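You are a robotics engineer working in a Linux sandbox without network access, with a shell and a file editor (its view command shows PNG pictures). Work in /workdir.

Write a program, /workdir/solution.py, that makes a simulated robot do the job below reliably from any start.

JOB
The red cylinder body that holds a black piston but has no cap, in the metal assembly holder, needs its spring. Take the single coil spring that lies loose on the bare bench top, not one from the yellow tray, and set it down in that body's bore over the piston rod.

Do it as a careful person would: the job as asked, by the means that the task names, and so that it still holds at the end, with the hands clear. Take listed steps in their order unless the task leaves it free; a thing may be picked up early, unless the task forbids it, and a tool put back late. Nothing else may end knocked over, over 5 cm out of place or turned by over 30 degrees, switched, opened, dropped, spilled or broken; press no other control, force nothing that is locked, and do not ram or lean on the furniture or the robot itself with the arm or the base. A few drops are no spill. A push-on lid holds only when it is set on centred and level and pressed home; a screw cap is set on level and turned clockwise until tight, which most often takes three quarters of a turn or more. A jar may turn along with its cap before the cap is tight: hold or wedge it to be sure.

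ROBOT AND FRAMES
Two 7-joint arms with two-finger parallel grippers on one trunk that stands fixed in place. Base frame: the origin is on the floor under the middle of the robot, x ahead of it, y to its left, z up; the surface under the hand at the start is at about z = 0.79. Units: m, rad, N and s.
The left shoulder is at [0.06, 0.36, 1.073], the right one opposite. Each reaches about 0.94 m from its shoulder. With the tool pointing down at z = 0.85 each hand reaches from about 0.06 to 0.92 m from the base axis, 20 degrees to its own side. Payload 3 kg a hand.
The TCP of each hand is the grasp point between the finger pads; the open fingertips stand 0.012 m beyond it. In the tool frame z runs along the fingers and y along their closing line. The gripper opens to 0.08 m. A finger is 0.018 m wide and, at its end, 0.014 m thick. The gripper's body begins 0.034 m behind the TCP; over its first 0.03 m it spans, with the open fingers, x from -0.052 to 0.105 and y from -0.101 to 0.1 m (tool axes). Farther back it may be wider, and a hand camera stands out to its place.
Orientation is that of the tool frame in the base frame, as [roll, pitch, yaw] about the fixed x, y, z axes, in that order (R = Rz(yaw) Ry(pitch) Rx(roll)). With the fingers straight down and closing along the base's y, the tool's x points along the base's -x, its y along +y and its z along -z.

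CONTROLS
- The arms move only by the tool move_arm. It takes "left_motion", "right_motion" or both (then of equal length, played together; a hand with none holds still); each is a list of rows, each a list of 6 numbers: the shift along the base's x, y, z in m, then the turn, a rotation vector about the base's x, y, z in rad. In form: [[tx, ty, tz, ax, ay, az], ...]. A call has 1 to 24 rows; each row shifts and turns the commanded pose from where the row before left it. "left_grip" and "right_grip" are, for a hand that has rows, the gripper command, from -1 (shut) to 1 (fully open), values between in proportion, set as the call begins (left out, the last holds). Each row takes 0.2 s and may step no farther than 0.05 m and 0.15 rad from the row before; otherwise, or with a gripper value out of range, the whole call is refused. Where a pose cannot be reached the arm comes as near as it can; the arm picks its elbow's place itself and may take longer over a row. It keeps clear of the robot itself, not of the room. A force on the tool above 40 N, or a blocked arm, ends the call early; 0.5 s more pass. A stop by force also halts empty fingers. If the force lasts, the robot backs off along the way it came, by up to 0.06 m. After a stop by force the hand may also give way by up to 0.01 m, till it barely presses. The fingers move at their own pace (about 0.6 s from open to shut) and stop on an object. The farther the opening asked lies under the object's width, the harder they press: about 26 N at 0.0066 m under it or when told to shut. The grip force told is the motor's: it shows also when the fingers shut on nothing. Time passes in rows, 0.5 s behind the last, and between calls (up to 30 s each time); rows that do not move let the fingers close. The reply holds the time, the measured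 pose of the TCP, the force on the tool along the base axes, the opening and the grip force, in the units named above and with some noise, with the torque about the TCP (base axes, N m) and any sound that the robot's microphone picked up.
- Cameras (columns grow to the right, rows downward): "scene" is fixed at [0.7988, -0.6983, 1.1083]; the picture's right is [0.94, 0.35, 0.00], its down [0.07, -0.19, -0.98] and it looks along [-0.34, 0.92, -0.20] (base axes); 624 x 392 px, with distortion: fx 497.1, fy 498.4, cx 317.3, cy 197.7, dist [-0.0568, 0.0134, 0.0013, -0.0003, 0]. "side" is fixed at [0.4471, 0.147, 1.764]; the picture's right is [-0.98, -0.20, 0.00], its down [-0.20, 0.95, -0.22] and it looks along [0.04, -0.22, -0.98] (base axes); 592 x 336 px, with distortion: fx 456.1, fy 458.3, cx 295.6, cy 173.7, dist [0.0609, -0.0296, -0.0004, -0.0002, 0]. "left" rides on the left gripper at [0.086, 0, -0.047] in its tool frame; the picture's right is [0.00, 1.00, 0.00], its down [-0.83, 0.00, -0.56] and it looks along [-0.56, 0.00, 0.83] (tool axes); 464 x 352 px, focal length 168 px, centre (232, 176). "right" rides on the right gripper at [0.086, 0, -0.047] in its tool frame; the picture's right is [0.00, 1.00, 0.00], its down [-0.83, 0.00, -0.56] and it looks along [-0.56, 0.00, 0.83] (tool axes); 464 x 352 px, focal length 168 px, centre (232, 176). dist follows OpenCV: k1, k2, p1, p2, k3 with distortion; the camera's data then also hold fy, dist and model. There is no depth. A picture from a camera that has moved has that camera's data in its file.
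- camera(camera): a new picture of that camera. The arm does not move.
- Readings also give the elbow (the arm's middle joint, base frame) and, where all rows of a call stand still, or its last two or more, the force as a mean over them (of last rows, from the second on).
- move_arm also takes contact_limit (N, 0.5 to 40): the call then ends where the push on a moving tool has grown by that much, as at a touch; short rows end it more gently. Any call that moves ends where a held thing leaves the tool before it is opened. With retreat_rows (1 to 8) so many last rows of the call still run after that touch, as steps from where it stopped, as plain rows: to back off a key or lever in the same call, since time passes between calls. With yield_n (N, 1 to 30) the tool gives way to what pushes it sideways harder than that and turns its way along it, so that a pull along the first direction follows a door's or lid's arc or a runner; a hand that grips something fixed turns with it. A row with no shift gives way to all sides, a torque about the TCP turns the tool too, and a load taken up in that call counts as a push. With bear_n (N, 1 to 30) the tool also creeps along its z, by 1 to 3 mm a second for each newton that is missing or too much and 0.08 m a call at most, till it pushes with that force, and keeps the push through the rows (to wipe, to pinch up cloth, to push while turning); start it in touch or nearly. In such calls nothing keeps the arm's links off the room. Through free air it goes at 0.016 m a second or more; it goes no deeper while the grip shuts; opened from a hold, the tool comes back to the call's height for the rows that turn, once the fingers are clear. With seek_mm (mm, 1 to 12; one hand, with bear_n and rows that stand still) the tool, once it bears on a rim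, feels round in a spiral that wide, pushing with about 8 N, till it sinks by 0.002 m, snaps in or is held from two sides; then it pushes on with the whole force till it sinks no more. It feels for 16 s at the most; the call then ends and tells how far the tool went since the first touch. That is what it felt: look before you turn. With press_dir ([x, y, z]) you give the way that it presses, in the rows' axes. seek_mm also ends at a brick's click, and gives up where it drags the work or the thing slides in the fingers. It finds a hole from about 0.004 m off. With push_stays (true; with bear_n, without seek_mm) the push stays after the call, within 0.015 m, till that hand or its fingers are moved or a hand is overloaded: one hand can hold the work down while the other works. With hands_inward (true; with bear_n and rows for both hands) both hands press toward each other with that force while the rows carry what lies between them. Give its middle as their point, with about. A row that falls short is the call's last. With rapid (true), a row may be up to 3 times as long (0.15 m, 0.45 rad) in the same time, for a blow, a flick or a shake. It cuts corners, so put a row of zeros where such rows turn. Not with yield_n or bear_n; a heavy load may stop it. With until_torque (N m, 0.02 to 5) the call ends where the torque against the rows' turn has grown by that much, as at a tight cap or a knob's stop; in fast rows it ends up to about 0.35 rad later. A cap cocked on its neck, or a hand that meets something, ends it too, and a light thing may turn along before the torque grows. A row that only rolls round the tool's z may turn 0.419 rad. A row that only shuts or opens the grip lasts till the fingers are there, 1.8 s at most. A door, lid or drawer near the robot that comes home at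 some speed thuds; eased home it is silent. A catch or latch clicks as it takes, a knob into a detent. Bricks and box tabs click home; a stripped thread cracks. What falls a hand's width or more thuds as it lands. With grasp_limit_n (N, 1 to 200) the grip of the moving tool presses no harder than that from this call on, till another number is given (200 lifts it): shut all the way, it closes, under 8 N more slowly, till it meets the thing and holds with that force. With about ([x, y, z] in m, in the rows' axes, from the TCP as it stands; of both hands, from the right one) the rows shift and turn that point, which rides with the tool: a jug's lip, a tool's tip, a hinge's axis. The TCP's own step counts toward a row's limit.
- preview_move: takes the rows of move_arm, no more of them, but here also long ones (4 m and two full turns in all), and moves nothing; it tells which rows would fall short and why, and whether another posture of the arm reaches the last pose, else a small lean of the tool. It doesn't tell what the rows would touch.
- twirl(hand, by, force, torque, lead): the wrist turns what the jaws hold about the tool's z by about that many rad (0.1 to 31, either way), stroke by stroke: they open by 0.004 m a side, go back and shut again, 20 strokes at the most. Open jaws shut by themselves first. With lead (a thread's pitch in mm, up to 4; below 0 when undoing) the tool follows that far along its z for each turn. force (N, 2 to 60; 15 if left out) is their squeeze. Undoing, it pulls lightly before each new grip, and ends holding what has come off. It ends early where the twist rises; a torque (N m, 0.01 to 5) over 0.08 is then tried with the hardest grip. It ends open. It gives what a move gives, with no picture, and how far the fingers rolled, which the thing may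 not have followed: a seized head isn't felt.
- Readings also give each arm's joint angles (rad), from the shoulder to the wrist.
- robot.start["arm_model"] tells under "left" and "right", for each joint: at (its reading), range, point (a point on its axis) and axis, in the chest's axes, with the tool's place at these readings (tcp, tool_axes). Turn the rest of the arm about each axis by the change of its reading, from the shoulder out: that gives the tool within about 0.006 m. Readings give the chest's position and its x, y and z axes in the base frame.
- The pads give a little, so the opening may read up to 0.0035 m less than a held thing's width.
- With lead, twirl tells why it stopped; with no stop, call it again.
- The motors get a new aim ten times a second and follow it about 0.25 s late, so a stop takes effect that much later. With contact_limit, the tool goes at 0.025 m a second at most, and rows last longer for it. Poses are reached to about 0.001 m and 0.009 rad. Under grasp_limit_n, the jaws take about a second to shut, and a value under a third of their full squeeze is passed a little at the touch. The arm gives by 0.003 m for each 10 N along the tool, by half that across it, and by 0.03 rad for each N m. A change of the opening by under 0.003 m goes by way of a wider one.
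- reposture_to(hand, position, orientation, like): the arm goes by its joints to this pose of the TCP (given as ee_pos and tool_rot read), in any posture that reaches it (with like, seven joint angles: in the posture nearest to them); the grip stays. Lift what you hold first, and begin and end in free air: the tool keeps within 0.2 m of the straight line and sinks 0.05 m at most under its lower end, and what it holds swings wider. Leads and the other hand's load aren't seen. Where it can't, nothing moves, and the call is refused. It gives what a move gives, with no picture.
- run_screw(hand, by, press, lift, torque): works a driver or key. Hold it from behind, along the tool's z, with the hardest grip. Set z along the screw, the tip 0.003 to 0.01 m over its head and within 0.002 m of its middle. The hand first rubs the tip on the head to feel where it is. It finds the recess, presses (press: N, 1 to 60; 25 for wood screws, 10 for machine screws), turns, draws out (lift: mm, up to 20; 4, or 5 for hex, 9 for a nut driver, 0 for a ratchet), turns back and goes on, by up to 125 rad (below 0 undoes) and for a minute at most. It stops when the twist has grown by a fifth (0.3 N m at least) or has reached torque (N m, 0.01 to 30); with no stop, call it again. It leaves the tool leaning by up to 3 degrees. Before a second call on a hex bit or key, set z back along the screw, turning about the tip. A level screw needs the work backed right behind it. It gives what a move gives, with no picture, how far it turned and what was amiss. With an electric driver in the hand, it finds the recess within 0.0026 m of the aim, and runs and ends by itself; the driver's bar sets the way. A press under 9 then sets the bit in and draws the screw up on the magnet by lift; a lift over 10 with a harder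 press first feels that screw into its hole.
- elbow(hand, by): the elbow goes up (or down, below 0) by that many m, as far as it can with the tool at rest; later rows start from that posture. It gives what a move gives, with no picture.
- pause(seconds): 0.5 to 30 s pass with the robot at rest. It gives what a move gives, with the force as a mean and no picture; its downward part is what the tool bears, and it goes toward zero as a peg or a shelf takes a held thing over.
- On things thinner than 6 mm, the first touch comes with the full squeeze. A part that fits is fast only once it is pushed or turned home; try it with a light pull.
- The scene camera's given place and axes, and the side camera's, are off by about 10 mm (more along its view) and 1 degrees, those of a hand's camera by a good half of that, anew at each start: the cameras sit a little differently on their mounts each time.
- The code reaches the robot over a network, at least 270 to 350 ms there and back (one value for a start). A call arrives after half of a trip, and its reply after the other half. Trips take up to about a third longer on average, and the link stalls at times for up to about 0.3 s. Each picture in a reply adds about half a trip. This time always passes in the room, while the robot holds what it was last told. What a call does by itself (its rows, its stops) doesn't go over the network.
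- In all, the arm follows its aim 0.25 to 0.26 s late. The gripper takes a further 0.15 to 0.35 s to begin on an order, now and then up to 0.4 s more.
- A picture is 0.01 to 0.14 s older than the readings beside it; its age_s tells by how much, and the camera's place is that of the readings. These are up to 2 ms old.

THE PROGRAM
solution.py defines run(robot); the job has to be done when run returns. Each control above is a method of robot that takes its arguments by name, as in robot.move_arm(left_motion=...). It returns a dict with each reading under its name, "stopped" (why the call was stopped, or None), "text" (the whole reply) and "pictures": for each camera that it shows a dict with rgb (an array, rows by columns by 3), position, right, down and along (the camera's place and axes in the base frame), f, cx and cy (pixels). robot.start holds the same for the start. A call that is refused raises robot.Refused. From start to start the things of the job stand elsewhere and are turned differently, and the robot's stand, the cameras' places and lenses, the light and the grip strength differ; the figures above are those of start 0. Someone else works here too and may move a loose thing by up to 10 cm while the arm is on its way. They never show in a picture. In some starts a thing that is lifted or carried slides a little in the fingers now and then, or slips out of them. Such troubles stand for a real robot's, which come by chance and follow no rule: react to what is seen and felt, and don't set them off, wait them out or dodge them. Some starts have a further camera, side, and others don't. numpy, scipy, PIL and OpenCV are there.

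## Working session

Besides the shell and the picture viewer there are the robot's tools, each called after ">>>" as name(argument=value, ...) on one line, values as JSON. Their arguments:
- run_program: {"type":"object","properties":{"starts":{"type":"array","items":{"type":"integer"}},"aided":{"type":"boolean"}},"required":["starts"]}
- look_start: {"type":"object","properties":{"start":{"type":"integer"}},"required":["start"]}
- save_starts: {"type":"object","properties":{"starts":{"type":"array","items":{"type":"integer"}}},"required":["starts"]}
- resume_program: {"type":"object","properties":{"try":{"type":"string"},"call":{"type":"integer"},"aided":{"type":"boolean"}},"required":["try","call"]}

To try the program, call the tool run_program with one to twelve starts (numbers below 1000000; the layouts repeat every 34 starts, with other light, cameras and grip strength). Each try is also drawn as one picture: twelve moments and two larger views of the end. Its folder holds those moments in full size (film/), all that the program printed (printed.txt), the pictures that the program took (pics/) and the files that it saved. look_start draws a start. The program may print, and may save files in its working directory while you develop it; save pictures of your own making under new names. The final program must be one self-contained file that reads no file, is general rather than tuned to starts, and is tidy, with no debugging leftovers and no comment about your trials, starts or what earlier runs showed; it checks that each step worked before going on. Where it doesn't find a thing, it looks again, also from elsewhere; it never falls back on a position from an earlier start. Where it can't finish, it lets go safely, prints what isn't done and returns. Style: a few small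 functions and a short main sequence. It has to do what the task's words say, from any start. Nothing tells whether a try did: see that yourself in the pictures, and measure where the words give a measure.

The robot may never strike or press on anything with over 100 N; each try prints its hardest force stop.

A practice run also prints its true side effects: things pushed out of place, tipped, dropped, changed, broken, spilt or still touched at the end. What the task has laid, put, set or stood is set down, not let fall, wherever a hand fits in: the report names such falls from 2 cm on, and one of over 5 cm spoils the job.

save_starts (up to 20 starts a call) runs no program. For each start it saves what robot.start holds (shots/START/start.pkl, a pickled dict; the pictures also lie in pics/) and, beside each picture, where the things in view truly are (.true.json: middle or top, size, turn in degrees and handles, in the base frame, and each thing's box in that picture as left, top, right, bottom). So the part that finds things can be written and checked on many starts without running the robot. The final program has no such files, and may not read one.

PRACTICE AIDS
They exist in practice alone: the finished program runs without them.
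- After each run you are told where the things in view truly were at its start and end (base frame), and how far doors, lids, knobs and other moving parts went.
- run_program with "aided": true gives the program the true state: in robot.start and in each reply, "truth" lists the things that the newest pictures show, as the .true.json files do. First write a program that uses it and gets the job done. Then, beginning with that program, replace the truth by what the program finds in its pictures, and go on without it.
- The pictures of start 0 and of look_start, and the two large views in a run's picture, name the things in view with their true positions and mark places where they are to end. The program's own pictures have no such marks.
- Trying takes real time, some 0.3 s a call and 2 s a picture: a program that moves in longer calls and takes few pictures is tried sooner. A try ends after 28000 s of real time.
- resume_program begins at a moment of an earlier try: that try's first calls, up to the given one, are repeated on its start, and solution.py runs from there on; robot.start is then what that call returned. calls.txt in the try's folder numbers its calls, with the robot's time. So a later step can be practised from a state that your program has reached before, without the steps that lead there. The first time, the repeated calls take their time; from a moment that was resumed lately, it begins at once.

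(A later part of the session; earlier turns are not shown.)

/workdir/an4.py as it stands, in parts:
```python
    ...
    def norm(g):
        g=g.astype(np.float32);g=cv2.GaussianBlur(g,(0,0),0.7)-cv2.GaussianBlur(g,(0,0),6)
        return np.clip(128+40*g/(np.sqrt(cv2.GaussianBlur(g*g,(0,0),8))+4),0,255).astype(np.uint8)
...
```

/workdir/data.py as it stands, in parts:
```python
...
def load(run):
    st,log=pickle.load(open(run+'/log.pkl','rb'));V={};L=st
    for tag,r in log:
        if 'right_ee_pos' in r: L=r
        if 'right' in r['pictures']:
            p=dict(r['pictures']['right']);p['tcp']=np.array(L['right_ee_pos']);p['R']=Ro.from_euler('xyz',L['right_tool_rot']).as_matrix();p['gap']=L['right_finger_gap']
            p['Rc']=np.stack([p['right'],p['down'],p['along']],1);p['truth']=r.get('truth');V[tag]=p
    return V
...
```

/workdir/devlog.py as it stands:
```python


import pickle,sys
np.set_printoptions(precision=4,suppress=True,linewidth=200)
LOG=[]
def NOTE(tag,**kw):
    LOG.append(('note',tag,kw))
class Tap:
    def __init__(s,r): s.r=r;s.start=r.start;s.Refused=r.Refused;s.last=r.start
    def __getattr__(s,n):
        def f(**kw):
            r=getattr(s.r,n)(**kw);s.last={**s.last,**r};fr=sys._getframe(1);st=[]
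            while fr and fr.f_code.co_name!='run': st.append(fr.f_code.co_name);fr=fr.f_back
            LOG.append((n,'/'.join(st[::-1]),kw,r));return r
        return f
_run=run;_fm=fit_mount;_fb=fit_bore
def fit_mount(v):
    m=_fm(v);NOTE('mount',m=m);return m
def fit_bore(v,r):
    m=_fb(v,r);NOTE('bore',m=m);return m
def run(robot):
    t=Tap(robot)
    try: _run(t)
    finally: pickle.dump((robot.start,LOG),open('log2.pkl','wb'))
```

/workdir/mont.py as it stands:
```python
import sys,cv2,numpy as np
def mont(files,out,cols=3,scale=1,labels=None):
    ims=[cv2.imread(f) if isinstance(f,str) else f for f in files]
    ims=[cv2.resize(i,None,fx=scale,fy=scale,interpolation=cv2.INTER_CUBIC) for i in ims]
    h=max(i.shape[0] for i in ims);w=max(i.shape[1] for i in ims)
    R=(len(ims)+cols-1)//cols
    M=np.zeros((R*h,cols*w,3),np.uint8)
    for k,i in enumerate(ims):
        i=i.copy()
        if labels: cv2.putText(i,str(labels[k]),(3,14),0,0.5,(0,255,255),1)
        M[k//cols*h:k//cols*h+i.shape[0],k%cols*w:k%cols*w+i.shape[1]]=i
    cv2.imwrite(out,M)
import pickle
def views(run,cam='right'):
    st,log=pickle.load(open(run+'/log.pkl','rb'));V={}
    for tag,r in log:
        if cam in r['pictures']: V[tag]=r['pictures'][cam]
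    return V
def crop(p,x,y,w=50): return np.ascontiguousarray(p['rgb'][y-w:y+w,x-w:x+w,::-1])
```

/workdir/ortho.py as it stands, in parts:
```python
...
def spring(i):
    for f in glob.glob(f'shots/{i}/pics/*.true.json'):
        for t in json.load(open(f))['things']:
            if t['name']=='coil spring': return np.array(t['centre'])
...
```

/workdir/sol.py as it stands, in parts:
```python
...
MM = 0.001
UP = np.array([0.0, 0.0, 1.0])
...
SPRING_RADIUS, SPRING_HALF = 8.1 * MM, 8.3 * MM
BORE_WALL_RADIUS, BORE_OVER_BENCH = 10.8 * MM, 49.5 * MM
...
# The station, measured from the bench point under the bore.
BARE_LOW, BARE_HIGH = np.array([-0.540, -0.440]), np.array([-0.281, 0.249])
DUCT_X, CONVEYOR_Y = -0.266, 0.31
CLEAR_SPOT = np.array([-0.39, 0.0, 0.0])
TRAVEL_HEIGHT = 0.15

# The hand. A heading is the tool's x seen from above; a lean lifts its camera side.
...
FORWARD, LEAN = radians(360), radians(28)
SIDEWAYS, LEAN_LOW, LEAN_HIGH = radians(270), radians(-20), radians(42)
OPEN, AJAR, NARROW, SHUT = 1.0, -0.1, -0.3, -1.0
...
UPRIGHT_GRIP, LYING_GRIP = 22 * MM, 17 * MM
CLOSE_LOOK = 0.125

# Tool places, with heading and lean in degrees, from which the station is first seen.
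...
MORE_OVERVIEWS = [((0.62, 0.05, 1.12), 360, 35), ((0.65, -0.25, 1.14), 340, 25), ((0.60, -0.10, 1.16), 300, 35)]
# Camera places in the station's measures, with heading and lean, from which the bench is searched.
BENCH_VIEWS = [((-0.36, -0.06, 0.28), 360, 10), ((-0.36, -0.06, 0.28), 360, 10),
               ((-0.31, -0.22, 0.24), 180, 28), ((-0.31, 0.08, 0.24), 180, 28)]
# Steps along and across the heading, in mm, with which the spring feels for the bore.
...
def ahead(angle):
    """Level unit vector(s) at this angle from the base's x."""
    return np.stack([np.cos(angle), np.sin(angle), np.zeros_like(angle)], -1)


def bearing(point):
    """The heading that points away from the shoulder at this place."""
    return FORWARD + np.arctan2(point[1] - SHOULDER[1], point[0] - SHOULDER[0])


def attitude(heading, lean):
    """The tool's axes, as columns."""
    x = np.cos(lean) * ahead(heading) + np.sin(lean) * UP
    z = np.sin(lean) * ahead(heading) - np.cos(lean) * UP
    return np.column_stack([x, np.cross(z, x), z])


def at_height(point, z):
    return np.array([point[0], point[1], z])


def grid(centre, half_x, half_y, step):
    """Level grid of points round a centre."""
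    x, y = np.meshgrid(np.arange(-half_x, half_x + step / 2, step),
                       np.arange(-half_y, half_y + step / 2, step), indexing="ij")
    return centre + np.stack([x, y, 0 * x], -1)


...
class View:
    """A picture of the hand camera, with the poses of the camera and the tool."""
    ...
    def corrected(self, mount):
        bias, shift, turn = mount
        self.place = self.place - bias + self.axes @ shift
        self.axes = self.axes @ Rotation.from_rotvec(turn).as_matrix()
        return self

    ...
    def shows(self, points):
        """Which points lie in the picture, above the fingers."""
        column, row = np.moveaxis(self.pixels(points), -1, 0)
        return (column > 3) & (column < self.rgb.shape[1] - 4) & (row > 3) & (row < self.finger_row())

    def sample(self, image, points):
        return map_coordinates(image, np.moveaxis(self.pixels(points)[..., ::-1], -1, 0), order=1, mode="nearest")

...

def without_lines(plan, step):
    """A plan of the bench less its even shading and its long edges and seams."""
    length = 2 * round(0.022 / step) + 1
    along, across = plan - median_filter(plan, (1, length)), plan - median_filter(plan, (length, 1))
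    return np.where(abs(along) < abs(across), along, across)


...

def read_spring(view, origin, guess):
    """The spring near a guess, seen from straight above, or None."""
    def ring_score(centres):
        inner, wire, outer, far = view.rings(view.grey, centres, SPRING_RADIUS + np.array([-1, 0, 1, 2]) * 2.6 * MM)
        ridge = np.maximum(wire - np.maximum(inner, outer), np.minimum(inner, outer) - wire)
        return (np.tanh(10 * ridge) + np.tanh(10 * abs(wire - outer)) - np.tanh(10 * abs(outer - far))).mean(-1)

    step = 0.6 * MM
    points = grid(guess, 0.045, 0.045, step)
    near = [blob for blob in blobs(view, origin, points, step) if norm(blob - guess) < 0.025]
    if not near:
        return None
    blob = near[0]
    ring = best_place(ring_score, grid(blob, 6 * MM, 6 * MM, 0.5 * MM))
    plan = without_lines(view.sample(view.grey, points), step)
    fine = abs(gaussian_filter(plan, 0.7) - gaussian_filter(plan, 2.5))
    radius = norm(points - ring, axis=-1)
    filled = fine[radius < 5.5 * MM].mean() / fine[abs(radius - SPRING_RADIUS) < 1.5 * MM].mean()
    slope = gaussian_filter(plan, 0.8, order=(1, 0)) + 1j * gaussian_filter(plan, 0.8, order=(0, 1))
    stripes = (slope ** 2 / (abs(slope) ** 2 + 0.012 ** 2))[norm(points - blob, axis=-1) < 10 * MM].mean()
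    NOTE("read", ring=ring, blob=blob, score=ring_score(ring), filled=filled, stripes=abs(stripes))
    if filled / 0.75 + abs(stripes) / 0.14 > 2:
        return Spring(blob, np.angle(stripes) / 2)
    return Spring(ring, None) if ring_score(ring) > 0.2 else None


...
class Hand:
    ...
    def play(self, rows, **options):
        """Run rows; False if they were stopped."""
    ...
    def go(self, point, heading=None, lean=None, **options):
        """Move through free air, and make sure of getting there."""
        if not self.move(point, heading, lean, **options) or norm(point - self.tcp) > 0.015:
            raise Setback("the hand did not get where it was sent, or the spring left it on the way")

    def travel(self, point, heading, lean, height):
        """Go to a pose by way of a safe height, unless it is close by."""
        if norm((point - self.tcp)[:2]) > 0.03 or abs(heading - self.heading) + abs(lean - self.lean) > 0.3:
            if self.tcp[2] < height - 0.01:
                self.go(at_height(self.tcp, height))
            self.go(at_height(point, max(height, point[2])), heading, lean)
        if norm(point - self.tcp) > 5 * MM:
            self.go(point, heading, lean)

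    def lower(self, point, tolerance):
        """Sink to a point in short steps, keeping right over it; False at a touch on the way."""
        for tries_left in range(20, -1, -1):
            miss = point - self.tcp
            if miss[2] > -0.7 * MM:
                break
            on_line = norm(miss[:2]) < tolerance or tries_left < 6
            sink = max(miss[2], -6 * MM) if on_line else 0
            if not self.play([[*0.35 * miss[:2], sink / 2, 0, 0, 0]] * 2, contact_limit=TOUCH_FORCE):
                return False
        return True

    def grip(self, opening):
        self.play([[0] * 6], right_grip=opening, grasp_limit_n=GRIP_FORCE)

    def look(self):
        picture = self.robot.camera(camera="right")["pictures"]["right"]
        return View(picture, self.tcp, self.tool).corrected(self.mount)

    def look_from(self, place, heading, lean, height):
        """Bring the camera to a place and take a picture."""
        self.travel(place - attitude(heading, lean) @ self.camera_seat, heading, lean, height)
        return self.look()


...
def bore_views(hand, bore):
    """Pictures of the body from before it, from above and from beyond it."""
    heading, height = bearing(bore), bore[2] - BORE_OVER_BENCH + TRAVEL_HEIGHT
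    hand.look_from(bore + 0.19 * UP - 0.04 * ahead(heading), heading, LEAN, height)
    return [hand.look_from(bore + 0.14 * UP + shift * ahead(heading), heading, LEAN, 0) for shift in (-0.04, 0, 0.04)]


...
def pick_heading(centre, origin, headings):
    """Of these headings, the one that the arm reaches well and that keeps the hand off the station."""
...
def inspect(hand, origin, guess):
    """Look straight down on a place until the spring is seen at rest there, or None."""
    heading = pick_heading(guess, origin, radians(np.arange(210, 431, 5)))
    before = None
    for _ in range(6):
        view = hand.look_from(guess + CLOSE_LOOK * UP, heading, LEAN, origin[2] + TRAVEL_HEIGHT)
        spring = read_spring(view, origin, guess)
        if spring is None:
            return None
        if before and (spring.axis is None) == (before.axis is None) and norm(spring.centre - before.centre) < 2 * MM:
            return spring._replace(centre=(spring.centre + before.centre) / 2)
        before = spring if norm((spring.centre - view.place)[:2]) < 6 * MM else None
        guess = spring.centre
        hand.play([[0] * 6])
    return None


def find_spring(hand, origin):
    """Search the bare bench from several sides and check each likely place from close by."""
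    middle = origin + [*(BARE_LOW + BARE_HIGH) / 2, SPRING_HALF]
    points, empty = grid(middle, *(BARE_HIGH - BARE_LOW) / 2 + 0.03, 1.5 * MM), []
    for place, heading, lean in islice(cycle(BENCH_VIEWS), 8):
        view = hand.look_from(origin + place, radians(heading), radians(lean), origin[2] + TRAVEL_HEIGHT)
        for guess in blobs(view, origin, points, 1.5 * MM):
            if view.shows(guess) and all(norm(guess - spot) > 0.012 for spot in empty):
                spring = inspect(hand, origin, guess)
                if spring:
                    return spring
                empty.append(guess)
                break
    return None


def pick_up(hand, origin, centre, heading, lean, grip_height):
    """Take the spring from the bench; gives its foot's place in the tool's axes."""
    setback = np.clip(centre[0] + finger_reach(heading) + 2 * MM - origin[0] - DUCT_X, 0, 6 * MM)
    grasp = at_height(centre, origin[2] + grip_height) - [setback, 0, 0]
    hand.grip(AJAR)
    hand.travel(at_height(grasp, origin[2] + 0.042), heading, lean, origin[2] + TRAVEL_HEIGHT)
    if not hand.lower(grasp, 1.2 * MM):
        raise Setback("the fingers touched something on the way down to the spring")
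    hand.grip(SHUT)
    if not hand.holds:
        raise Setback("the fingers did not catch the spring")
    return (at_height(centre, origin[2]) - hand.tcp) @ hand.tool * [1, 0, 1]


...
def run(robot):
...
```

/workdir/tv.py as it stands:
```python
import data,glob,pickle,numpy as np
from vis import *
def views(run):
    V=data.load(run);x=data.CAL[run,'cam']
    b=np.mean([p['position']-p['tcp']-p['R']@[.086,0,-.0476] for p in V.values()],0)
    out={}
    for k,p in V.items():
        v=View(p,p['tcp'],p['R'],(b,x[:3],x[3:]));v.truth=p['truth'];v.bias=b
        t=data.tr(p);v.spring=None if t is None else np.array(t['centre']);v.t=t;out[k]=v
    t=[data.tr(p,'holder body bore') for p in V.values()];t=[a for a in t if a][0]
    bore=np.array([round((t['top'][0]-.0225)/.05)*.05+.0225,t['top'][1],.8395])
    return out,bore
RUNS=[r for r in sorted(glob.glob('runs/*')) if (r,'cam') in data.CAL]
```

```bash
cd /workdir; cat > tr.py <<'E'
import pickle,sys,numpy as np
from scipy.spatial.transform import Rotation as Ro
np.set_printoptions(precision=3,suppress=True,linewidth=200)
def trace(run,a=0,b=999):
    st,log=pickle.load(open(run+'/log2.pkl','rb'));n=0
    for e in log:
        if e[0]=='note':
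            if a<=n<=b: print('     *',e[1],{k:np.round(v,3).tolist() if v is not None else None for k,v in e[2].items()})
            continue
        n+=1
        if not a<=n<=b: continue
        r=e[3];w=e[1].replace('fit_spring/','').replace('/go/move/play','').replace('/play','')
        if e[0]=='camera':
            print(n,'cam',[(t['centre'],t['tilt']) for t in r.get('truth',[]) if t['name']=='coil spring']);continue
        R=Ro.from_euler('xyz',r['right_tool_rot']).as_matrix()
        print(n,r['clock'],w,np.array(r['right_ee_pos']).round(4).tolist(),round(np.degrees(np.arctan2(R[1,0],R[0,0]))),round(np.degrees(np.arcsin(R[2,0]))),r['right_finger_gap'],(r['stopped'] or '')[:75],r['right_ft_force'] if r['stopped'] else '')
if __name__=='__main__': trace(sys.argv[1],*map(int,sys.argv[2:]))
E
python tr.py runs/009_start21 15
```

```text
15 cam [([0.289, 0.033, 0.798], 0)]
     * mount {'m': [[-0.001, 0.0, -0.0], [-0.005, -0.007, -0.013], [-0.009, -0.003, 0.003]]}
16 26.1 measure_bore/bore_views/look_from/travel [0.7275, -0.084, 0.9421] 23 28 0.0799  
17 27.1 measure_bore/bore_views/look_from/travel [0.731, -0.0886, 0.9334] 23 28 0.0799  
18 cam [([0.289, 0.033, 0.798], 0)]
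19 28.9 measure_bore/bore_views/look_from/travel [0.7303, -0.0875, 0.8838] 23 28 0.0799  
20 cam [([0.289, 0.033, 0.798], 0)]
21 30.4 measure_bore/bore_views/look_from/travel [0.7657, -0.0739, 0.8856] 22 28 0.0799  
22 cam [([0.289, 0.033, 0.798], 0)]
23 32.1 measure_bore/bore_views/look_from/travel [0.8044, -0.0568, 0.8842] 23 28 0.0799  
24 cam [([0.289, 0.033, 0.798], 0)]
     * bore {'m': [0.823, -0.044, 0.84]}
25 34.2 find_spring/look_from/travel [0.8037, -0.0566, 0.942] 22 28 0.0799  
26 37.2 find_spring/look_from/travel [0.3754, -0.1094, 1.0005] 0 10 0.0799  
27 cam [([0.289, 0.033, 0.798], 0)]
28 39.6 find_spring/inspect/look_from/travel [0.4887, -0.1391, 0.9413] 0 28 0.0799  
29 41.3 find_spring/inspect/look_from/travel [0.4904, -0.14, 0.829] 0 28 0.0799  
30 cam [([0.289, 0.033, 0.798], 0)]
     * read {'ring': [0.553, -0.143, 0.799], 'blob': [0.553, -0.139, 0.799], 'score': 0.5120000243186951, 'filled': 0.6669999957084656, 'stripes': 0.19200000166893005}
31 42.9 find_spring/inspect [0.4908, -0.1403, 0.8289] 0 28 0.0799  
32 cam [([0.289, 0.033, 0.798], 0)]
     * read {'ring': [0.553, -0.144, 0.799], 'blob': [0.553, -0.139, 0.799], 'score': 0.5410000085830688, 'filled': 0.460999995470047, 'stripes': 0.1940000057220459}
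33 44.6 find_spring/inspect [0.4908, -0.1403, 0.8289] 0 28 0.0799  
34 45.7 find_spring/inspect/look_from/travel [0.49, -0.1482, 0.8299] 0 28 0.0799  
35 cam [([0.289, 0.033, 0.798], 0)]
     * read {'ring': [0.552, -0.144, 0.799], 'blob': [0.553, -0.138, 0.799], 'score': 0.7580000162124634, 'filled': 0.5569999814033508, 'stripes': 0.2070000022649765}
36 47.3 find_spring/inspect [0.4898, -0.1481, 0.8298] 0 28 0.0799  
37 48.3 find_spring/inspect/look_from/travel [0.4903, -0.1429, 0.8303] 0 28 0.0799  
38 cam [([0.289, 0.033, 0.798], 0)]
     * read {'ring': [0.552, -0.143, 0.799], 'blob': [0.553, -0.138, 0.799], 'score': 0.6579999923706055, 'filled': 0.3449999988079071, 'stripes': 0.1550000011920929}
39 50.0 find_spring/inspect [0.4901, -0.1431, 0.8302] 0 28 0.0799  
40 cam [([0.289, 0.033, 0.798], 0)]
     * read {'ring': [0.552, -0.143, 0.799], 'blob': [0.553, -0.138, 0.799], 'score': 0.6620000004768372, 'filled': 0.3619999885559082, 'stripes': 0.1550000011920929}
41 52.8 pick_up/grip [0.4901, -0.1431, 0.8302] 0 28 0.0362  
42 54.5 pick_up/travel [0.4884, -0.144, 0.9422] 0 28 0.0362  
43 55.8 pick_up/travel [0.5463, -0.1428, 0.9397] 0 28 0.0362  
44 57.5 pick_up/travel [0.5473, -0.141, 0.8343] 0 28 0.0362 stopped in row 3 (right hand): the force on the tool passed its limit at 40 [0.1, 0.9, -0.5]
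45 59.0 free_hand/move [0.5467, -0.1425, 0.9389] 0 28 0.0362  
46 61.1 free_hand/grip [0.5467, -0.1418, 0.9401] 0 28 0.0792  
47 63.4 find_spring/look_from/travel [0.3745, -0.1087, 1.0015] 0 10 0.0792  
48 cam [([0.289, 0.033, 0.798], 0)]
49 66.9 find_spring/inspect/look_from/travel [0.2522, 0.0917, 0.9395] -65 28 0.0792  
50 68.3 find_spring/inspect/look_from/travel [0.2528, 0.0907, 0.8308] -65 28 0.0792  
51 cam [([0.289, 0.033, 0.798], 0)]
     * read {'ring': [0.289, 0.033, 0.799], 'blob': [0.291, 0.033, 0.799], 'score': 1.1050000190734863, 'filled': 0.42500001192092896, 'stripes': 0.017000000923871994}
52 70.0 find_spring/inspect [0.2524, 0.0909, 0.831] -65 28 0.0792  
53 71.0 find_spring/inspect/look_from/travel [0.2568, 0.0894, 0.8299] -65 28 0.0792  
54 cam [([0.289, 0.033, 0.798], 0)]
     * read {'ring': [0.289, 0.033, 0.799], 'blob': [0.292, 0.036, 0.799], 'score': 1.0870000123977661, 'filled': 0.41499999165534973, 'stripes': 0.03999999910593033}
55 72.7 find_spring/inspect [0.2567, 0.0893, 0.8299] -65 28 0.0792  
56 cam [([0.289, 0.033, 0.798], 0)]
     * read {'ring': [0.288, 0.033, 0.799], 'blob': [0.292, 0.036, 0.799], 'score': 1.0199999809265137, 'filled': 0.40400001406669617, 'stripes': 0.054999999701976776}
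57 75.5 pick_up/grip [0.2568, 0.0893, 0.8299] -65 28 0.0354  
58 77.0 pick_up/travel [0.2577, 0.0881, 0.9422] -65 28 0.0354  
59 78.2 pick_up/travel [0.286, 0.0339, 0.9399] -60 28 0.0354  
60 79.6 pick_up/travel [0.2904, 0.0355, 0.8336] -60 28 0.0354  
61 80.9 pick_up/lower [0.2887, 0.0334, 0.8338] -60 28 0.0354  
62 82.1 pick_up/lower [0.2886, 0.033, 0.8266] -60 28 0.0354  
63 83.3 pick_up/lower [0.2877, 0.0331, 0.8209] -60 28 0.0354  
64 84.5 pick_up/lower [0.2891, 0.0333, 0.8155] -60 28 0.0354  
65 85.8 pick_up/lower [0.2888, 0.0322, 0.813] -60 28 0.0354  
66 87.6 pick_up/grip [0.2887, 0.0323, 0.8131] -60 28 0.0169  
67 89.2 set_in_bore/travel [0.2893, 0.0322, 0.9409] -60 28 0.0169  
68 92.8 set_in_bore/travel [0.824, -0.0428, 0.9398] 23 28 0.0164  
69 94.1 set_in_bore/travel [0.8232, -0.0441, 0.8756] 22 28 0.0164  
70 95.3 set_in_bore/lower [0.8231, -0.0438, 0.8688] 23 28 0.0164  
71 96.5 set_in_bore/lower [0.8228, -0.0444, 0.8631] 23 28 0.0164  
72 97.8 set_in_bore/lower [0.824, -0.0437, 0.8637] 22 28 0.0164  
73 99.0 set_in_bore/lower [0.8239, -0.0444, 0.8593] 23 28 0.0164  
     * feel {'step': [0, 0], 'depth': [-0.366, 0.365, 3.3]}
74 100.4 set_in_bore/grip [0.8239, -0.0445, 0.8594] 22 28 0.0274  
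75 102.2 set_in_bore [0.8235, -0.0436, 0.8878] 22 28 0.0274  
76 103.5 is_seated/bore_views/look_from/travel [0.8234, -0.0449, 0.9414] 22 28 0.0274  
77 105.0 is_seated/bore_views/look_from/travel [0.7282, -0.0881, 0.94] 23 28 0.0274  
78 cam [([0.823, -0.045, 0.832], 0)]
79 106.7 is_seated/bore_views/look_from/travel [0.732, -0.0887, 0.8866] 22 28 0.0274  
80 cam [([0.823, -0.045, 0.832], 0)]
81 108.2 is_seated/bore_views/look_from/travel [0.7684, -0.072, 0.8884] 23 28 0.0274  
82 cam [([0.823, -0.045, 0.832], 0)]
83 109.9 is_seated/bore_views/look_from/travel [0.8021, -0.0566, 0.8843] 22 28 0.0274  
84 cam [([0.823, -0.045, 0.832], 0)]
     * seated {'inside': [0.4009999930858612, 0.3499999940395355, 0.2199999988079071], 'round_it': [0.03200000151991844, 0.0020000000949949026, -0.027000000700354576]}
85 111.6 free_hand/move [0.8033, -0.0584, 0.9404] 22 28 0.0274  
86 113.6 free_hand/grip [0.8034, -0.0583, 0.9407] 22 28 0.0797  
```

```bash
cd /workdir; cat > d2.py <<'E'
import pickle,glob,importlib,numpy as np,cv2
from scipy.spatial.transform import Rotation as Ro
import sol
sol.NOTE=lambda *a,**k:None
from mont import mont
np.set_printoptions(precision=2,suppress=True,linewidth=200)
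def load(run):
    st,log=pickle.load(open(run+'/log2.pkl','rb'));L=st;V={};n=0
    m=[e[2]['m'] for e in log if e[0]=='note' and e[1]=='mount'][-1];bore=[e[2]['m'] for e in log if e[0]=='note' and e[1]=='bore'][-1]
    for e in log:
        if e[0]=='note': continue
        n+=1;r=e[3]
        if e[0]!='camera': L=r;continue
        v=sol.View(r['pictures']['right'],np.array(L['right_ee_pos']),Ro.from_euler('xyz',L['right_tool_rot']).as_matrix()).corrected(m)
        t=[t for t in r.get('truth',[]) if t['name']=='coil spring'];v.t=t[0] if t else None;v.spring=np.array(t[0]['centre']) if t else None;v.where=e[1];v.name=f'{run[5:]}#{n}';v.origin=bore-sol.BORE_OVER_BENCH*sol.UP;V[n]=v
    return V,bore
def bgr(v): return v.rgb[...,::-1].astype(np.uint8).copy()
E
cat > t10.py <<'E'
from d2 import *
import tv
V,bore=load('runs/009_start21')
ims=[bgr(V[k]) for k in (27,30,35)]
W,b=tv.views('runs/006_start31');ims+=[bgr(W[k]) for k in ('s81','h94','s83_0')]
mont(ims,'v/a.png',3,1.3)
import matplotlib
E
python t10.py 2>&1 | tail -1
cat > t11.py <<'E'
from d2 import *
import tv
# x-z sweep: profile along x (averaged along y) seen from views at different x
W,b=tv.views('runs/006_start31');rows=[]
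ks=['c4','c5','c6','c0','s95','s86_0','s81']
xs=np.arange(-.30,-.20,.0001);zs=np.arange(.78,.88,.0001)
X,Z=np.meshgrid(xs,zs[::-1]);im=np.zeros(X.shape+(3,))
for k in ks:
    v=W[k];acc=0
    for y in np.arange(-.02,.02,.004):
        P=np.stack([b[0]+X,X*0+b[1]+y,Z],-1);acc=acc+v.sample(v.grey,P)*v.shows(P)
    e=np.hypot(*np.gradient(acc/10));e=np.clip(e/.015,0,1)
    im+=e[...,None]*np.random.RandomState(len(rows)).rand(3)*160;rows.append(k)
im=np.clip(im,0,255).astype(np.uint8)
for i in range(0,1000,100):
    cv2.putText(im,'%.2f'%xs[i],(i,995),0,.5,(255,255,255));cv2.putText(im,'%.2f'%(.88-i*.0001),(0,i),0,.5,(255,255,255));im[i,::8]=255;im[::8,i]=255
cv2.imwrite('v/b.png',im)
E
python t11.py
```

```text
ModuleNotFoundError: No module named 'matplotlib'
```

View /workdir/v/a.png

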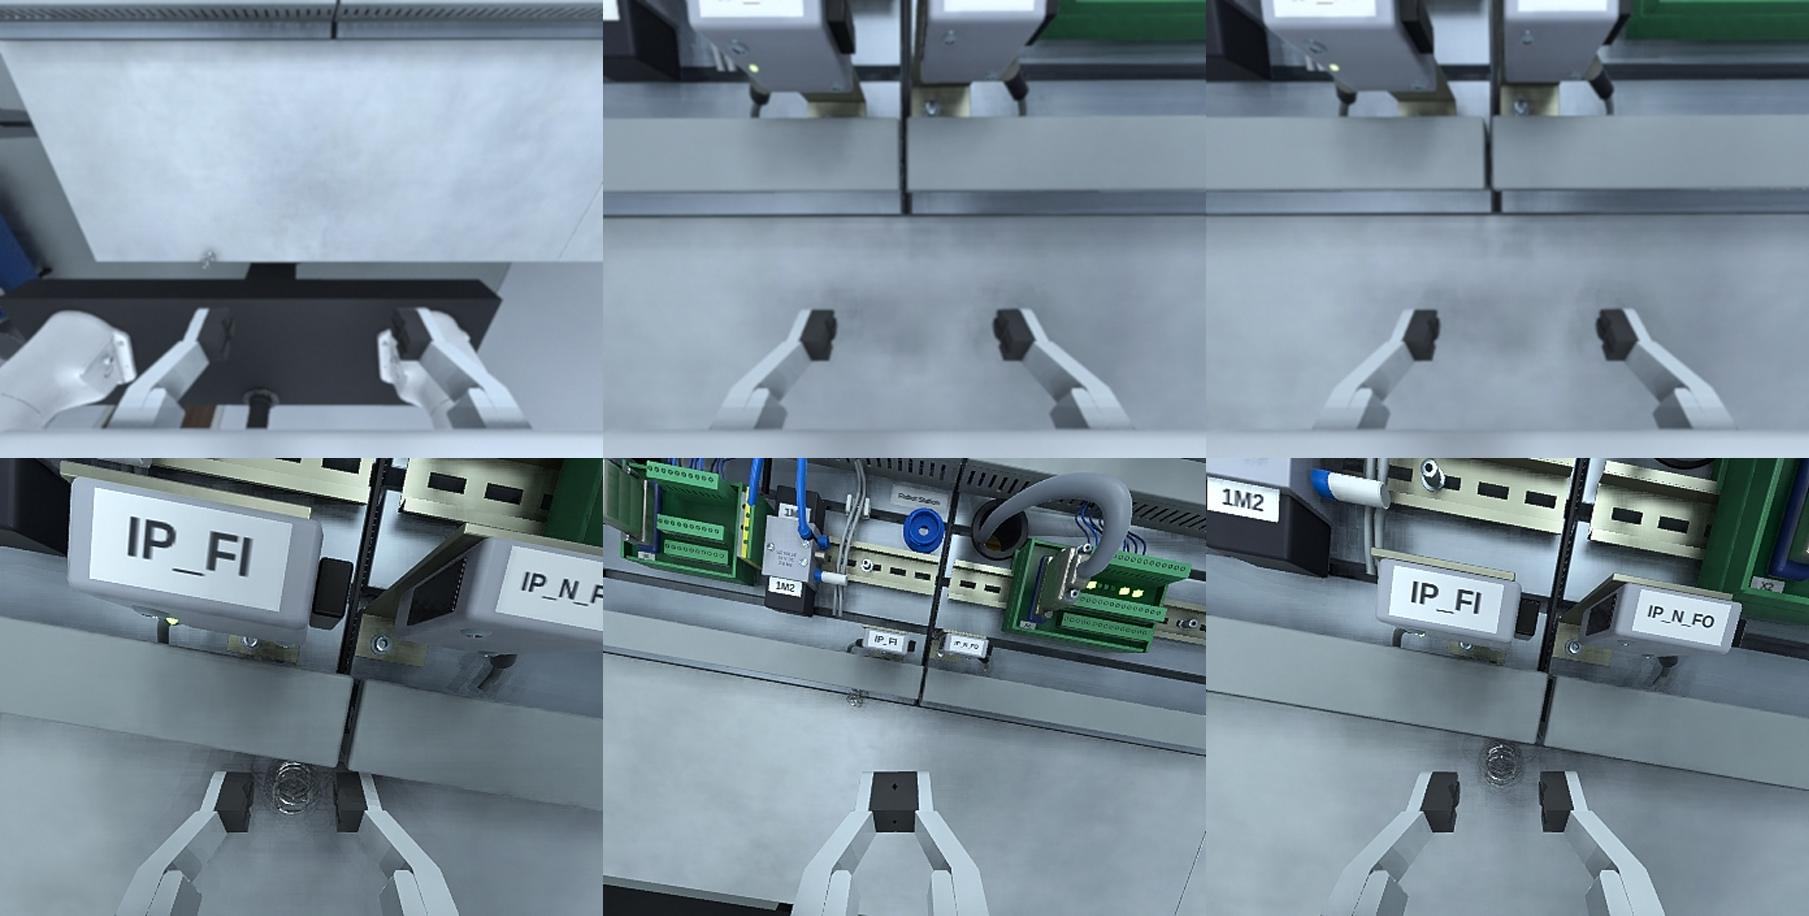

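View /workdir/v/b.png

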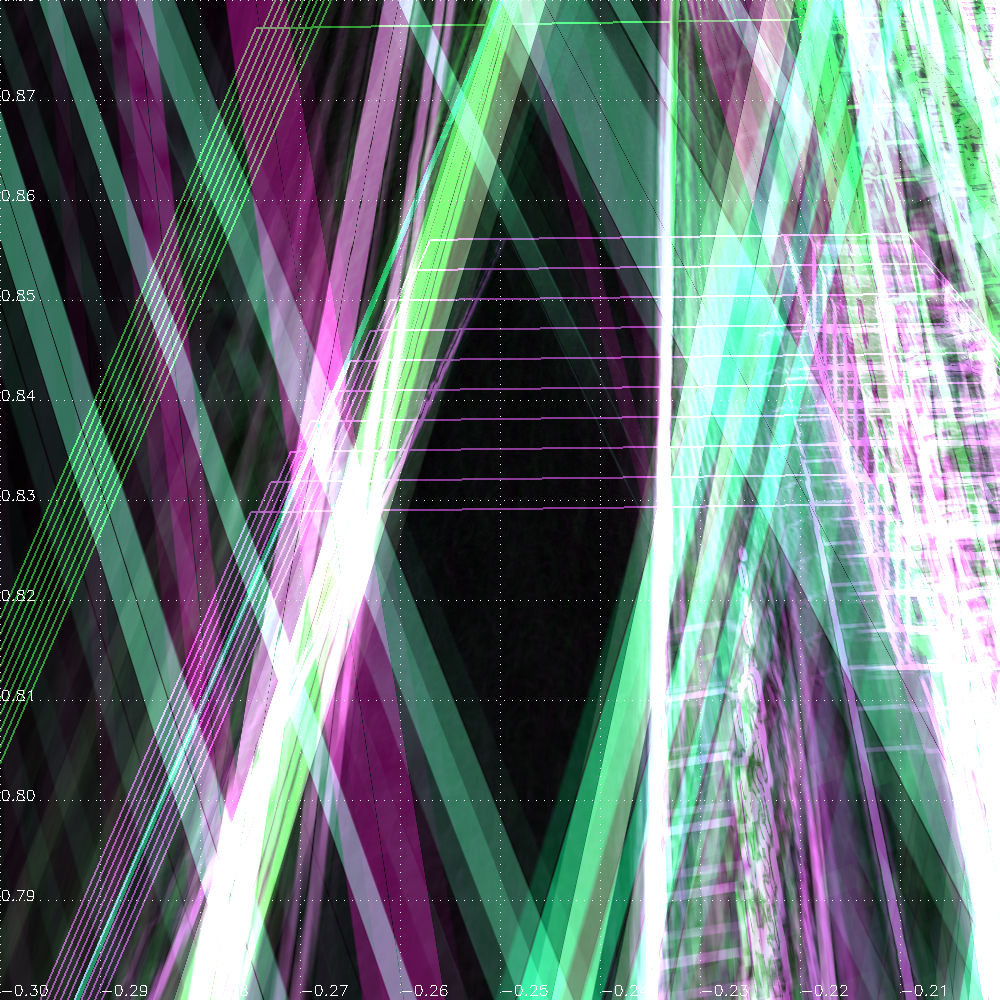

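```bash
cd /workdir; python - <<'E'
s=open('sol.py').read()
def rep(a,b):
    global s
    assert s.count(a)==1,(s.count(a),a)
    s=s.replace(a,b)
rep('''BARE_LOW, BARE_HIGH = np.array([-0.540, -0.440]), np.array([-0.281, 0.249])
DUCT_X, CONVEYOR_Y = -0.266, 0.31
''','''DUCT_X, CONVEYOR_Y = -0.265, 0.31
BARE_LOW, BARE_HIGH = np.array([-0.541, -0.435]), np.array([DUCT_X, 0.249])
''')
rep('''TRAVEL_HEIGHT = 0.15
''','''TRAVEL_HEIGHT, BODY_LOOK_HEIGHT, HOVER_HEIGHT, CLOSE_LOOK_HEIGHT = 0.15, 0.115, 0.058, 0.045
''')
rep('CLOSE_LOOK = 0.125\n','')
rep('''# Camera places in the station's measures, with heading and lean, from which the bench is searched.
BENCH_VIEWS = [((-0.36, -0.06, 0.28), 360, 10), ((-0.36, -0.06, 0.28), 360, 10),
               ((-0.31, -0.22, 0.24), 180, 28), ((-0.31, 0.08, 0.24), 180, 28)]''','''# Camera places and tool heights in the station's measures, with heading and lean, for searching the bench.
BENCH_VIEWS = [((-0.37, -0.06, 0.22), 360, 10), ((-0.36, -0.02, 0.21), 360, 12),
               ((-0.31, -0.22, 0.17), 180, 28), ((-0.31, 0.08, 0.17), 180, 28)]''')
a=s.index('def without_lines');b=s.index('def read_spring')
s=s[:a]+'''def bench_plan(view, origin, points):
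    """The bench at these grid points, less its shading and its long lines, and where it is bare and not black."""
    plan, step = view.sample(view.grey, points), norm(points[0, 1] - points[0, 0])
    local = (points - origin)[..., :2]
    bare = ((local > BARE_LOW) & (local < BARE_HIGH)).all(-1)
    black = plan < np.median(plan[bare] if bare.any() else plan) - 0.75
    length = 2 * round(0.022 / step) + 1
    along, across = plan - median_filter(plan, (1, length)), plan - median_filter(plan, (length, 1))
    usable = bare & ~maximum_filter(black, 2 * round(2.5 * MM / step) + 1)
    return np.where(abs(along) < abs(across), along, across) * usable, usable


def blobs(view, origin, points):
    """Places among the grid points where something spring-sized lies, the likeliest first."""
    (plan, usable), step = bench_plan(view, origin, points), norm(points[0, 1] - points[0, 0])
    marks = np.sqrt(np.minimum(abs(plan), 0.25))
    marks[~usable] = np.median(marks[usable]) if usable.any() else 0
    score = gaussian_filter(marks, 5 * MM / step) - gaussian_filter(marks, 15 * MM / step)
    peaks = (score == maximum_filter(score, round(16 * MM / step))) & (score > 0.04)
    NOTE("blobs", at=points[peaks], score=score[peaks])
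    return points[peaks][np.argsort(-score[peaks])]


'''+s[b:]
rep('''    step = 0.6 * MM
    points = grid(guess, 0.045, 0.045, step)
    near = [blob for blob in blobs(view, origin, points, step) if''','''    points = grid(guess, 0.045, 0.045, 0.6 * MM)
    near = [blob for blob in blobs(view, origin, points) if''')
rep("    plan = without_lines(view.sample(view.grey, points), step)\n","    plan, _ = bench_plan(view, origin, points)\n")
rep("blobs(view, origin, points, 1.5 * MM)","blobs(view, origin, points)")
rep('''        """Bring the camera to a place and take a picture."""
        self.travel(place - attitude(heading, lean) @ self.camera_seat, heading, lean, height)''','''        """Take a picture with the camera straight over a place and the tool at that place's height."""
        self.travel(at_height(place - attitude(heading, lean) @ self.camera_seat, place[2]), heading, lean, height)''')
rep('''    heading, height = bearing(bore), bore[2] - BORE_OVER_BENCH + TRAVEL_HEIGHT
    hand.look_from(bore + 0.19 * UP - 0.04 * ahead(heading), heading, LEAN, height)
    return [hand.look_from(bore + 0.14 * UP + shift * ahead(heading), heading, LEAN, 0) for shift in (-0.04, 0, 0.04)]''','''    heading, origin = bearing(bore), bore - BORE_OVER_BENCH * UP
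    return [hand.look_from(origin + BODY_LOOK_HEIGHT * UP + shift * ahead(heading), heading, LEAN,
                           origin[2] + TRAVEL_HEIGHT) for shift in (0.045, 0, -0.045)]''')
rep('Pictures of the body from before it, from above and from beyond it.','Pictures of the body from beyond it, from above and from before it.')
rep("norm((point - self.tcp)[:2]) > 0.03 or","norm((point - self.tcp)[:2]) > 0.08 or")
rep("hand.look_from(guess + CLOSE_LOOK * UP,","hand.look_from(at_height(guess, origin[2] + CLOSE_LOOK_HEIGHT),")
rep('''0, 6 * MM)
    grasp''','''0, 7 * MM)
    grasp''')
rep('''    hand.travel(at_height(grasp, origin[2] + 0.042), heading, lean, origin[2] + TRAVEL_HEIGHT)
''','''    hand.travel(at_height(grasp, origin[2] + HOVER_HEIGHT), heading, lean, origin[2] + TRAVEL_HEIGHT)
    NOTE("hover", centre=centre)
    hand.look()
''')
rep("sink = max(miss[2], -6 * MM) if on_line else 0","sink = max(miss[2], min(-6 * MM, miss[2] / 2.5)) if on_line else 0")
open('sol.py','w').write(s)
E
cat > t12.py <<'E'
from d2 import *
import tv
from sol import *
N=[];sol.NOTE=lambda t,**k:N.append(k)
def far(v,origin,name):
    middle = origin + [*(BARE_LOW + BARE_HIGH) / 2, SPRING_HALF];pts=grid(middle, *(BARE_HIGH - BARE_LOW) / 2 + 0.03, 1.5 * MM)
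    N.clear();blobs(v,origin,pts);P,S=N[0]['at'],N[0]['score'];k=v.shows(P);P,S=P[k],S[k]
    e=norm((P-v.spring)[:,:2],axis=1);t=e<.012
    f=np.where(~t)[0];j=f[S[f].argmax()] if len(f) else None
    return f'| {name} e{e.min()*1000 if len(e) else 99:.0f} {S[t].max(initial=0)*100:.1f}/{S[~t].max(initial=0)*100:.1f} '+(str(np.round((P[j]-origin)[:2],2)) if j is not None and S[j]>.06 else '')
def conv(v):
    w=View.__new__(View);w.__dict__=v.__dict__.copy();del w.finger_row;return w
if __name__=='__main__':
  for run in tv.RUNS:
    V,bore=tv.views(run);s=run[5:]+' ';origin=bore-BORE_OVER_BENCH*UP
    for k in ('c4','c6','sv','svl','s95','u18','h94'):
        v=V.get(k)
        if v is None or v.spring is None or v.spring[2]>.805 or not v.shows(v.spring): continue
        s+=far(conv(v),origin,k)
    print(s)
  V,bore=load('runs/009_start21')
  print(far(V[27],V[27].origin,'27'))
  for k in (30,32,35,38,51,54):
    v=V[k];N.clear();print(k,read_spring(v,v.origin,at_height(v.place,.7985)),N)
E
python t12.py
```

```text
006_start11 | c4 e5 14.6/8.3 [-0.27 -0.05]| c6 e7 12.0/5.9 | s95 e6 5.9/5.9 
006_start17 | s95 e2 15.1/5.9 
006_start2 | c4 e4 15.3/7.1 [-0.27 -0.06]| c6 e3 20.0/8.8 [-0.27 -0.08]| s95 e1 18.2/8.6 [-0.28  0.24]
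006_start20 | s95 e1 23.0/9.8 [-0.28  0.24]
006_start21 | s95 e2 10.0/5.8 
006_start25 | c4 e2 18.1/8.2 [-0.27 -0.09]| c6 e1 20.1/8.8 [-0.27 -0.05]| s95 e1 23.3/6.8 [-0.27 -0.27]
006_start27 | s95 e2 22.8/9.3 [-0.28  0.2 ]
006_start3 | s95 e2 23.2/7.3 [-0.48 -0.26]
006_start30 | s95 e4 10.1/7.1 [-0.41 -0.12]
006_start31 | c4 e6 14.2/5.6 | c6 e2 13.5/6.2 [-0.38 -0.32]| s95 e7 13.5/0.0 | h94 e8 9.0/4.5 
007_start2 | c4 e6 19.6/10.3 [-0.27 -0.05]| c6 e3 18.7/9.0 [-0.28  0.24]| s95 e4 16.8/7.8 [-0.28  0.23]
007_start31 | c4 e9 9.6/5.3 | c6 e4 11.3/5.8 | s95 e5 9.7/4.4 
008_start21 | sv e2 12.0/7.8 [-0.27  0.24]| svl e3 19.7/7.4 [-0.27 -0.08]| u18 e2 4.4/4.2 
008_start25 | c4 e2 18.8/8.3 [-0.27 -0.09]| c6 e1 18.8/7.1 [-0.27 -0.07]| sv e1 19.5/5.3 | svl e5 21.2/5.7 | u18 e3 18.2/6.1 [-0.31 -0.39]
008_start3 | sv e2 20.1/7.6 [-0.38 -0.06]| svl e3 23.4/6.2 [-0.39 -0.06]| u18 e2 19.7/6.8 [-0.52 -0.22]
| 27 e9 5.6/5.5 
30 Spring(centre=array([ 0.5531, -0.1567,  0.7985]), axis=np.float32(-0.0059923744)) [{'at': array([[ 0.5513, -0.1801,  0.7985],
       [ 0.5531, -0.1567,  0.7985]]), 'score': array([0.1564, 0.0712], dtype=float32)}, {'ring': array([ 0.5526, -0.1539,  0.7985]), 'blob': array([ 0.5531, -0.1567,  0.7985]), 'score': np.float32(0.43876567), 'filled': np.float32(1.684696), 'stripes': np.float32(0.118196525)}]
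32 Spring(centre=array([ 0.5531, -0.1567,  0.7985]), axis=np.float32(0.06765136)) [{'at': array([[ 0.5513, -0.1801,  0.7985],
       [ 0.5531, -0.1567,  0.7985]]), 'score': array([0.1513, 0.0712], dtype=float32)}, {'ring': array([ 0.5527, -0.1538,  0.7985]), 'blob': array([ 0.5531, -0.1567,  0.7985]), 'score': np.float32(0.43428543), 'filled': np.float32(1.7702662), 'stripes': np.float32(0.1436731)}]
35 Spring(centre=array([ 0.5534, -0.1483,  0.7985]), axis=np.float32(1.5671836)) [{'at': array([[ 0.551 , -0.1879,  0.7985],
       [ 0.5534, -0.1645,  0.7985],
       [ 0.5534, -0.1483,  0.7985]]), 'score': array([0.1437, 0.0451, 0.0489], dtype=float32)}, {'ring': array([ 0.5524, -0.1441,  0.7985]), 'blob': array([ 0.5534, -0.1483,  0.7985]), 'score': np.float32(0.7844444), 'filled': np.float32(4.0207977), 'stripes': np.float32(0.0442129)}]
38 Spring(centre=array([ 0.5525, -0.1558,  0.7985]), axis=None) [{'at': array([[ 0.5509, -0.1825,  0.7985],
       [ 0.5521, -0.1585,  0.7985]]), 'score': array([0.1465, 0.077 ], dtype=float32)}, {'ring': array([ 0.5525, -0.1558,  0.7985]), 'blob': array([ 0.5521, -0.1585,  0.7985]), 'score': np.float32(0.44226637), 'filled': np.float32(0.7598251), 'stripes': np.float32(0.056648355)}]
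51 Spring(centre=array([0.2887, 0.0333, 0.7985]), axis=None) [{'at': array([[0.2913, 0.0335, 0.7985]]), 'score': array([0.1194], dtype=float32)}, {'ring': array([0.2887, 0.0333, 0.7985]), 'blob': array([0.2913, 0.0335, 0.7985]), 'score': np.float32(1.1187819), 'filled': np.float32(0.4701), 'stripes': np.float32(0.0284651)}]
54 Spring(centre=array([0.2889, 0.0333, 0.7985]), axis=None) [{'at': array([[0.2919, 0.0358, 0.7985]]), 'score': array([0.1105], dtype=float32)}, {'ring': array([0.2889, 0.0333, 0.7985]), 'blob': array([0.2919, 0.0358, 0.7985]), 'score': np.float32(1.1011304), 'filled': np.float32(0.48935628), 'stripes': np.float32(0.040204693)}]
```

```bash
cd /workdir; cat > dev_place.py <<'E'


def truth_spring(hand):
    hand.look()
    t=[t for t in hand.robot.last['truth'] if t['name']=='coil spring'][0]
    return np.array(t['centre'])
def fit_spring(hand,bore):
    o=bore-BORE_OVER_BENCH*UP;H=o[2]+TRAVEL_HEIGHT;rs=np.random.RandomState(int(abs(hand.mount[1][2])*1e6)%1000)
    def survey(k=0):
        p,h,l=BENCH_VIEWS[k];hand.look_from(o+p,radians(h),radians(l),H)
    def top(c,h): hand.look_from(at_height(c+[*rs.randn(2)*.002,0],o[2]+CLOSE_LOOK_HEIGHT),h,LEAN,H)
    def put(xy,h,g,lean=LEAN):
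        p=o+[*xy,0];hand.travel(p+HOVER_HEIGHT*UP,h,lean,H);hand.lower(p+g*UP,.0015);hand.grip(AJAR);hand.go(p+HOVER_HEIGHT*UP)
    HS=radians(np.arange(210,431,5))
    survey()
    for y in (-.088,-.06,.24): top(o+[-.272,y,0],FORWARD)
    survey();c=truth_spring(hand)
    for k in range(2):
        top(c,pick_heading(c,o,HS));hand.play([[0]*6]*8);hand.go(hand.tcp+.08*UP);c=truth_spring(hand)
    pick_up(hand,o,c+[.005,0,0],FORWARD if c[0]-o[0]>-.33 else pick_heading(c,o,HS),LEAN,UPRIGHT_GRIP)
    for xy in ((-.281,-.1),(-.286,.05),(-.53,.1)):
        h=pick_heading(o+[*xy,0],o,HS);put(xy,h,UPRIGHT_GRIP);c=truth_spring(hand);hand.grip(OPEN);top(c,h);survey();survey(1)
        pick_up(hand,o,c,h,LEAN,UPRIGHT_GRIP)
    put(CLEAR_SPOT[:2],SIDEWAYS,UPRIGHT_GRIP);c=truth_spring(hand)
    pick_up(hand,o,c,SIDEWAYS,LEAN_HIGH,.018);put(CLEAR_SPOT[:2],SIDEWAYS,.0175,LEAN_LOW);hand.travel(o+CLEAR_SPOT+.08*UP,FORWARD,LEAN,H);c=truth_spring(hand)
    pick_up(hand,o,c+[.005,0,0],FORWARD,LEAN,LYING_GRIP)
    for xy,h in (((-.281,-.08),360),((-.292,.1),345),((-.4,0),310),((-.53,.0),300)):
        h=radians(h);put(xy,h,LYING_GRIP);c=truth_spring(hand);hand.grip(OPEN);top(c,pick_heading(c,o,HS));top(c,pick_heading(c,o,HS));survey()
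        c=truth_spring(hand);pick_up(hand,o,c,h,LEAN,LYING_GRIP)
    put(CLEAR_SPOT[:2],FORWARD,LYING_GRIP);c=truth_spring(hand)
    pick_up(hand,o,c+.005*ahead(SIDEWAYS),SIDEWAYS,LEAN,LYING_GRIP)
    put((-.281,-.15),FORWARD,LYING_GRIP);c=truth_spring(hand);hand.grip(OPEN);top(c,FORWARD);top(c,FORWARD);survey();survey(2)
E
cat sol.py dev_place.py devlog.py > solution.py
```

```text
(no output)
```

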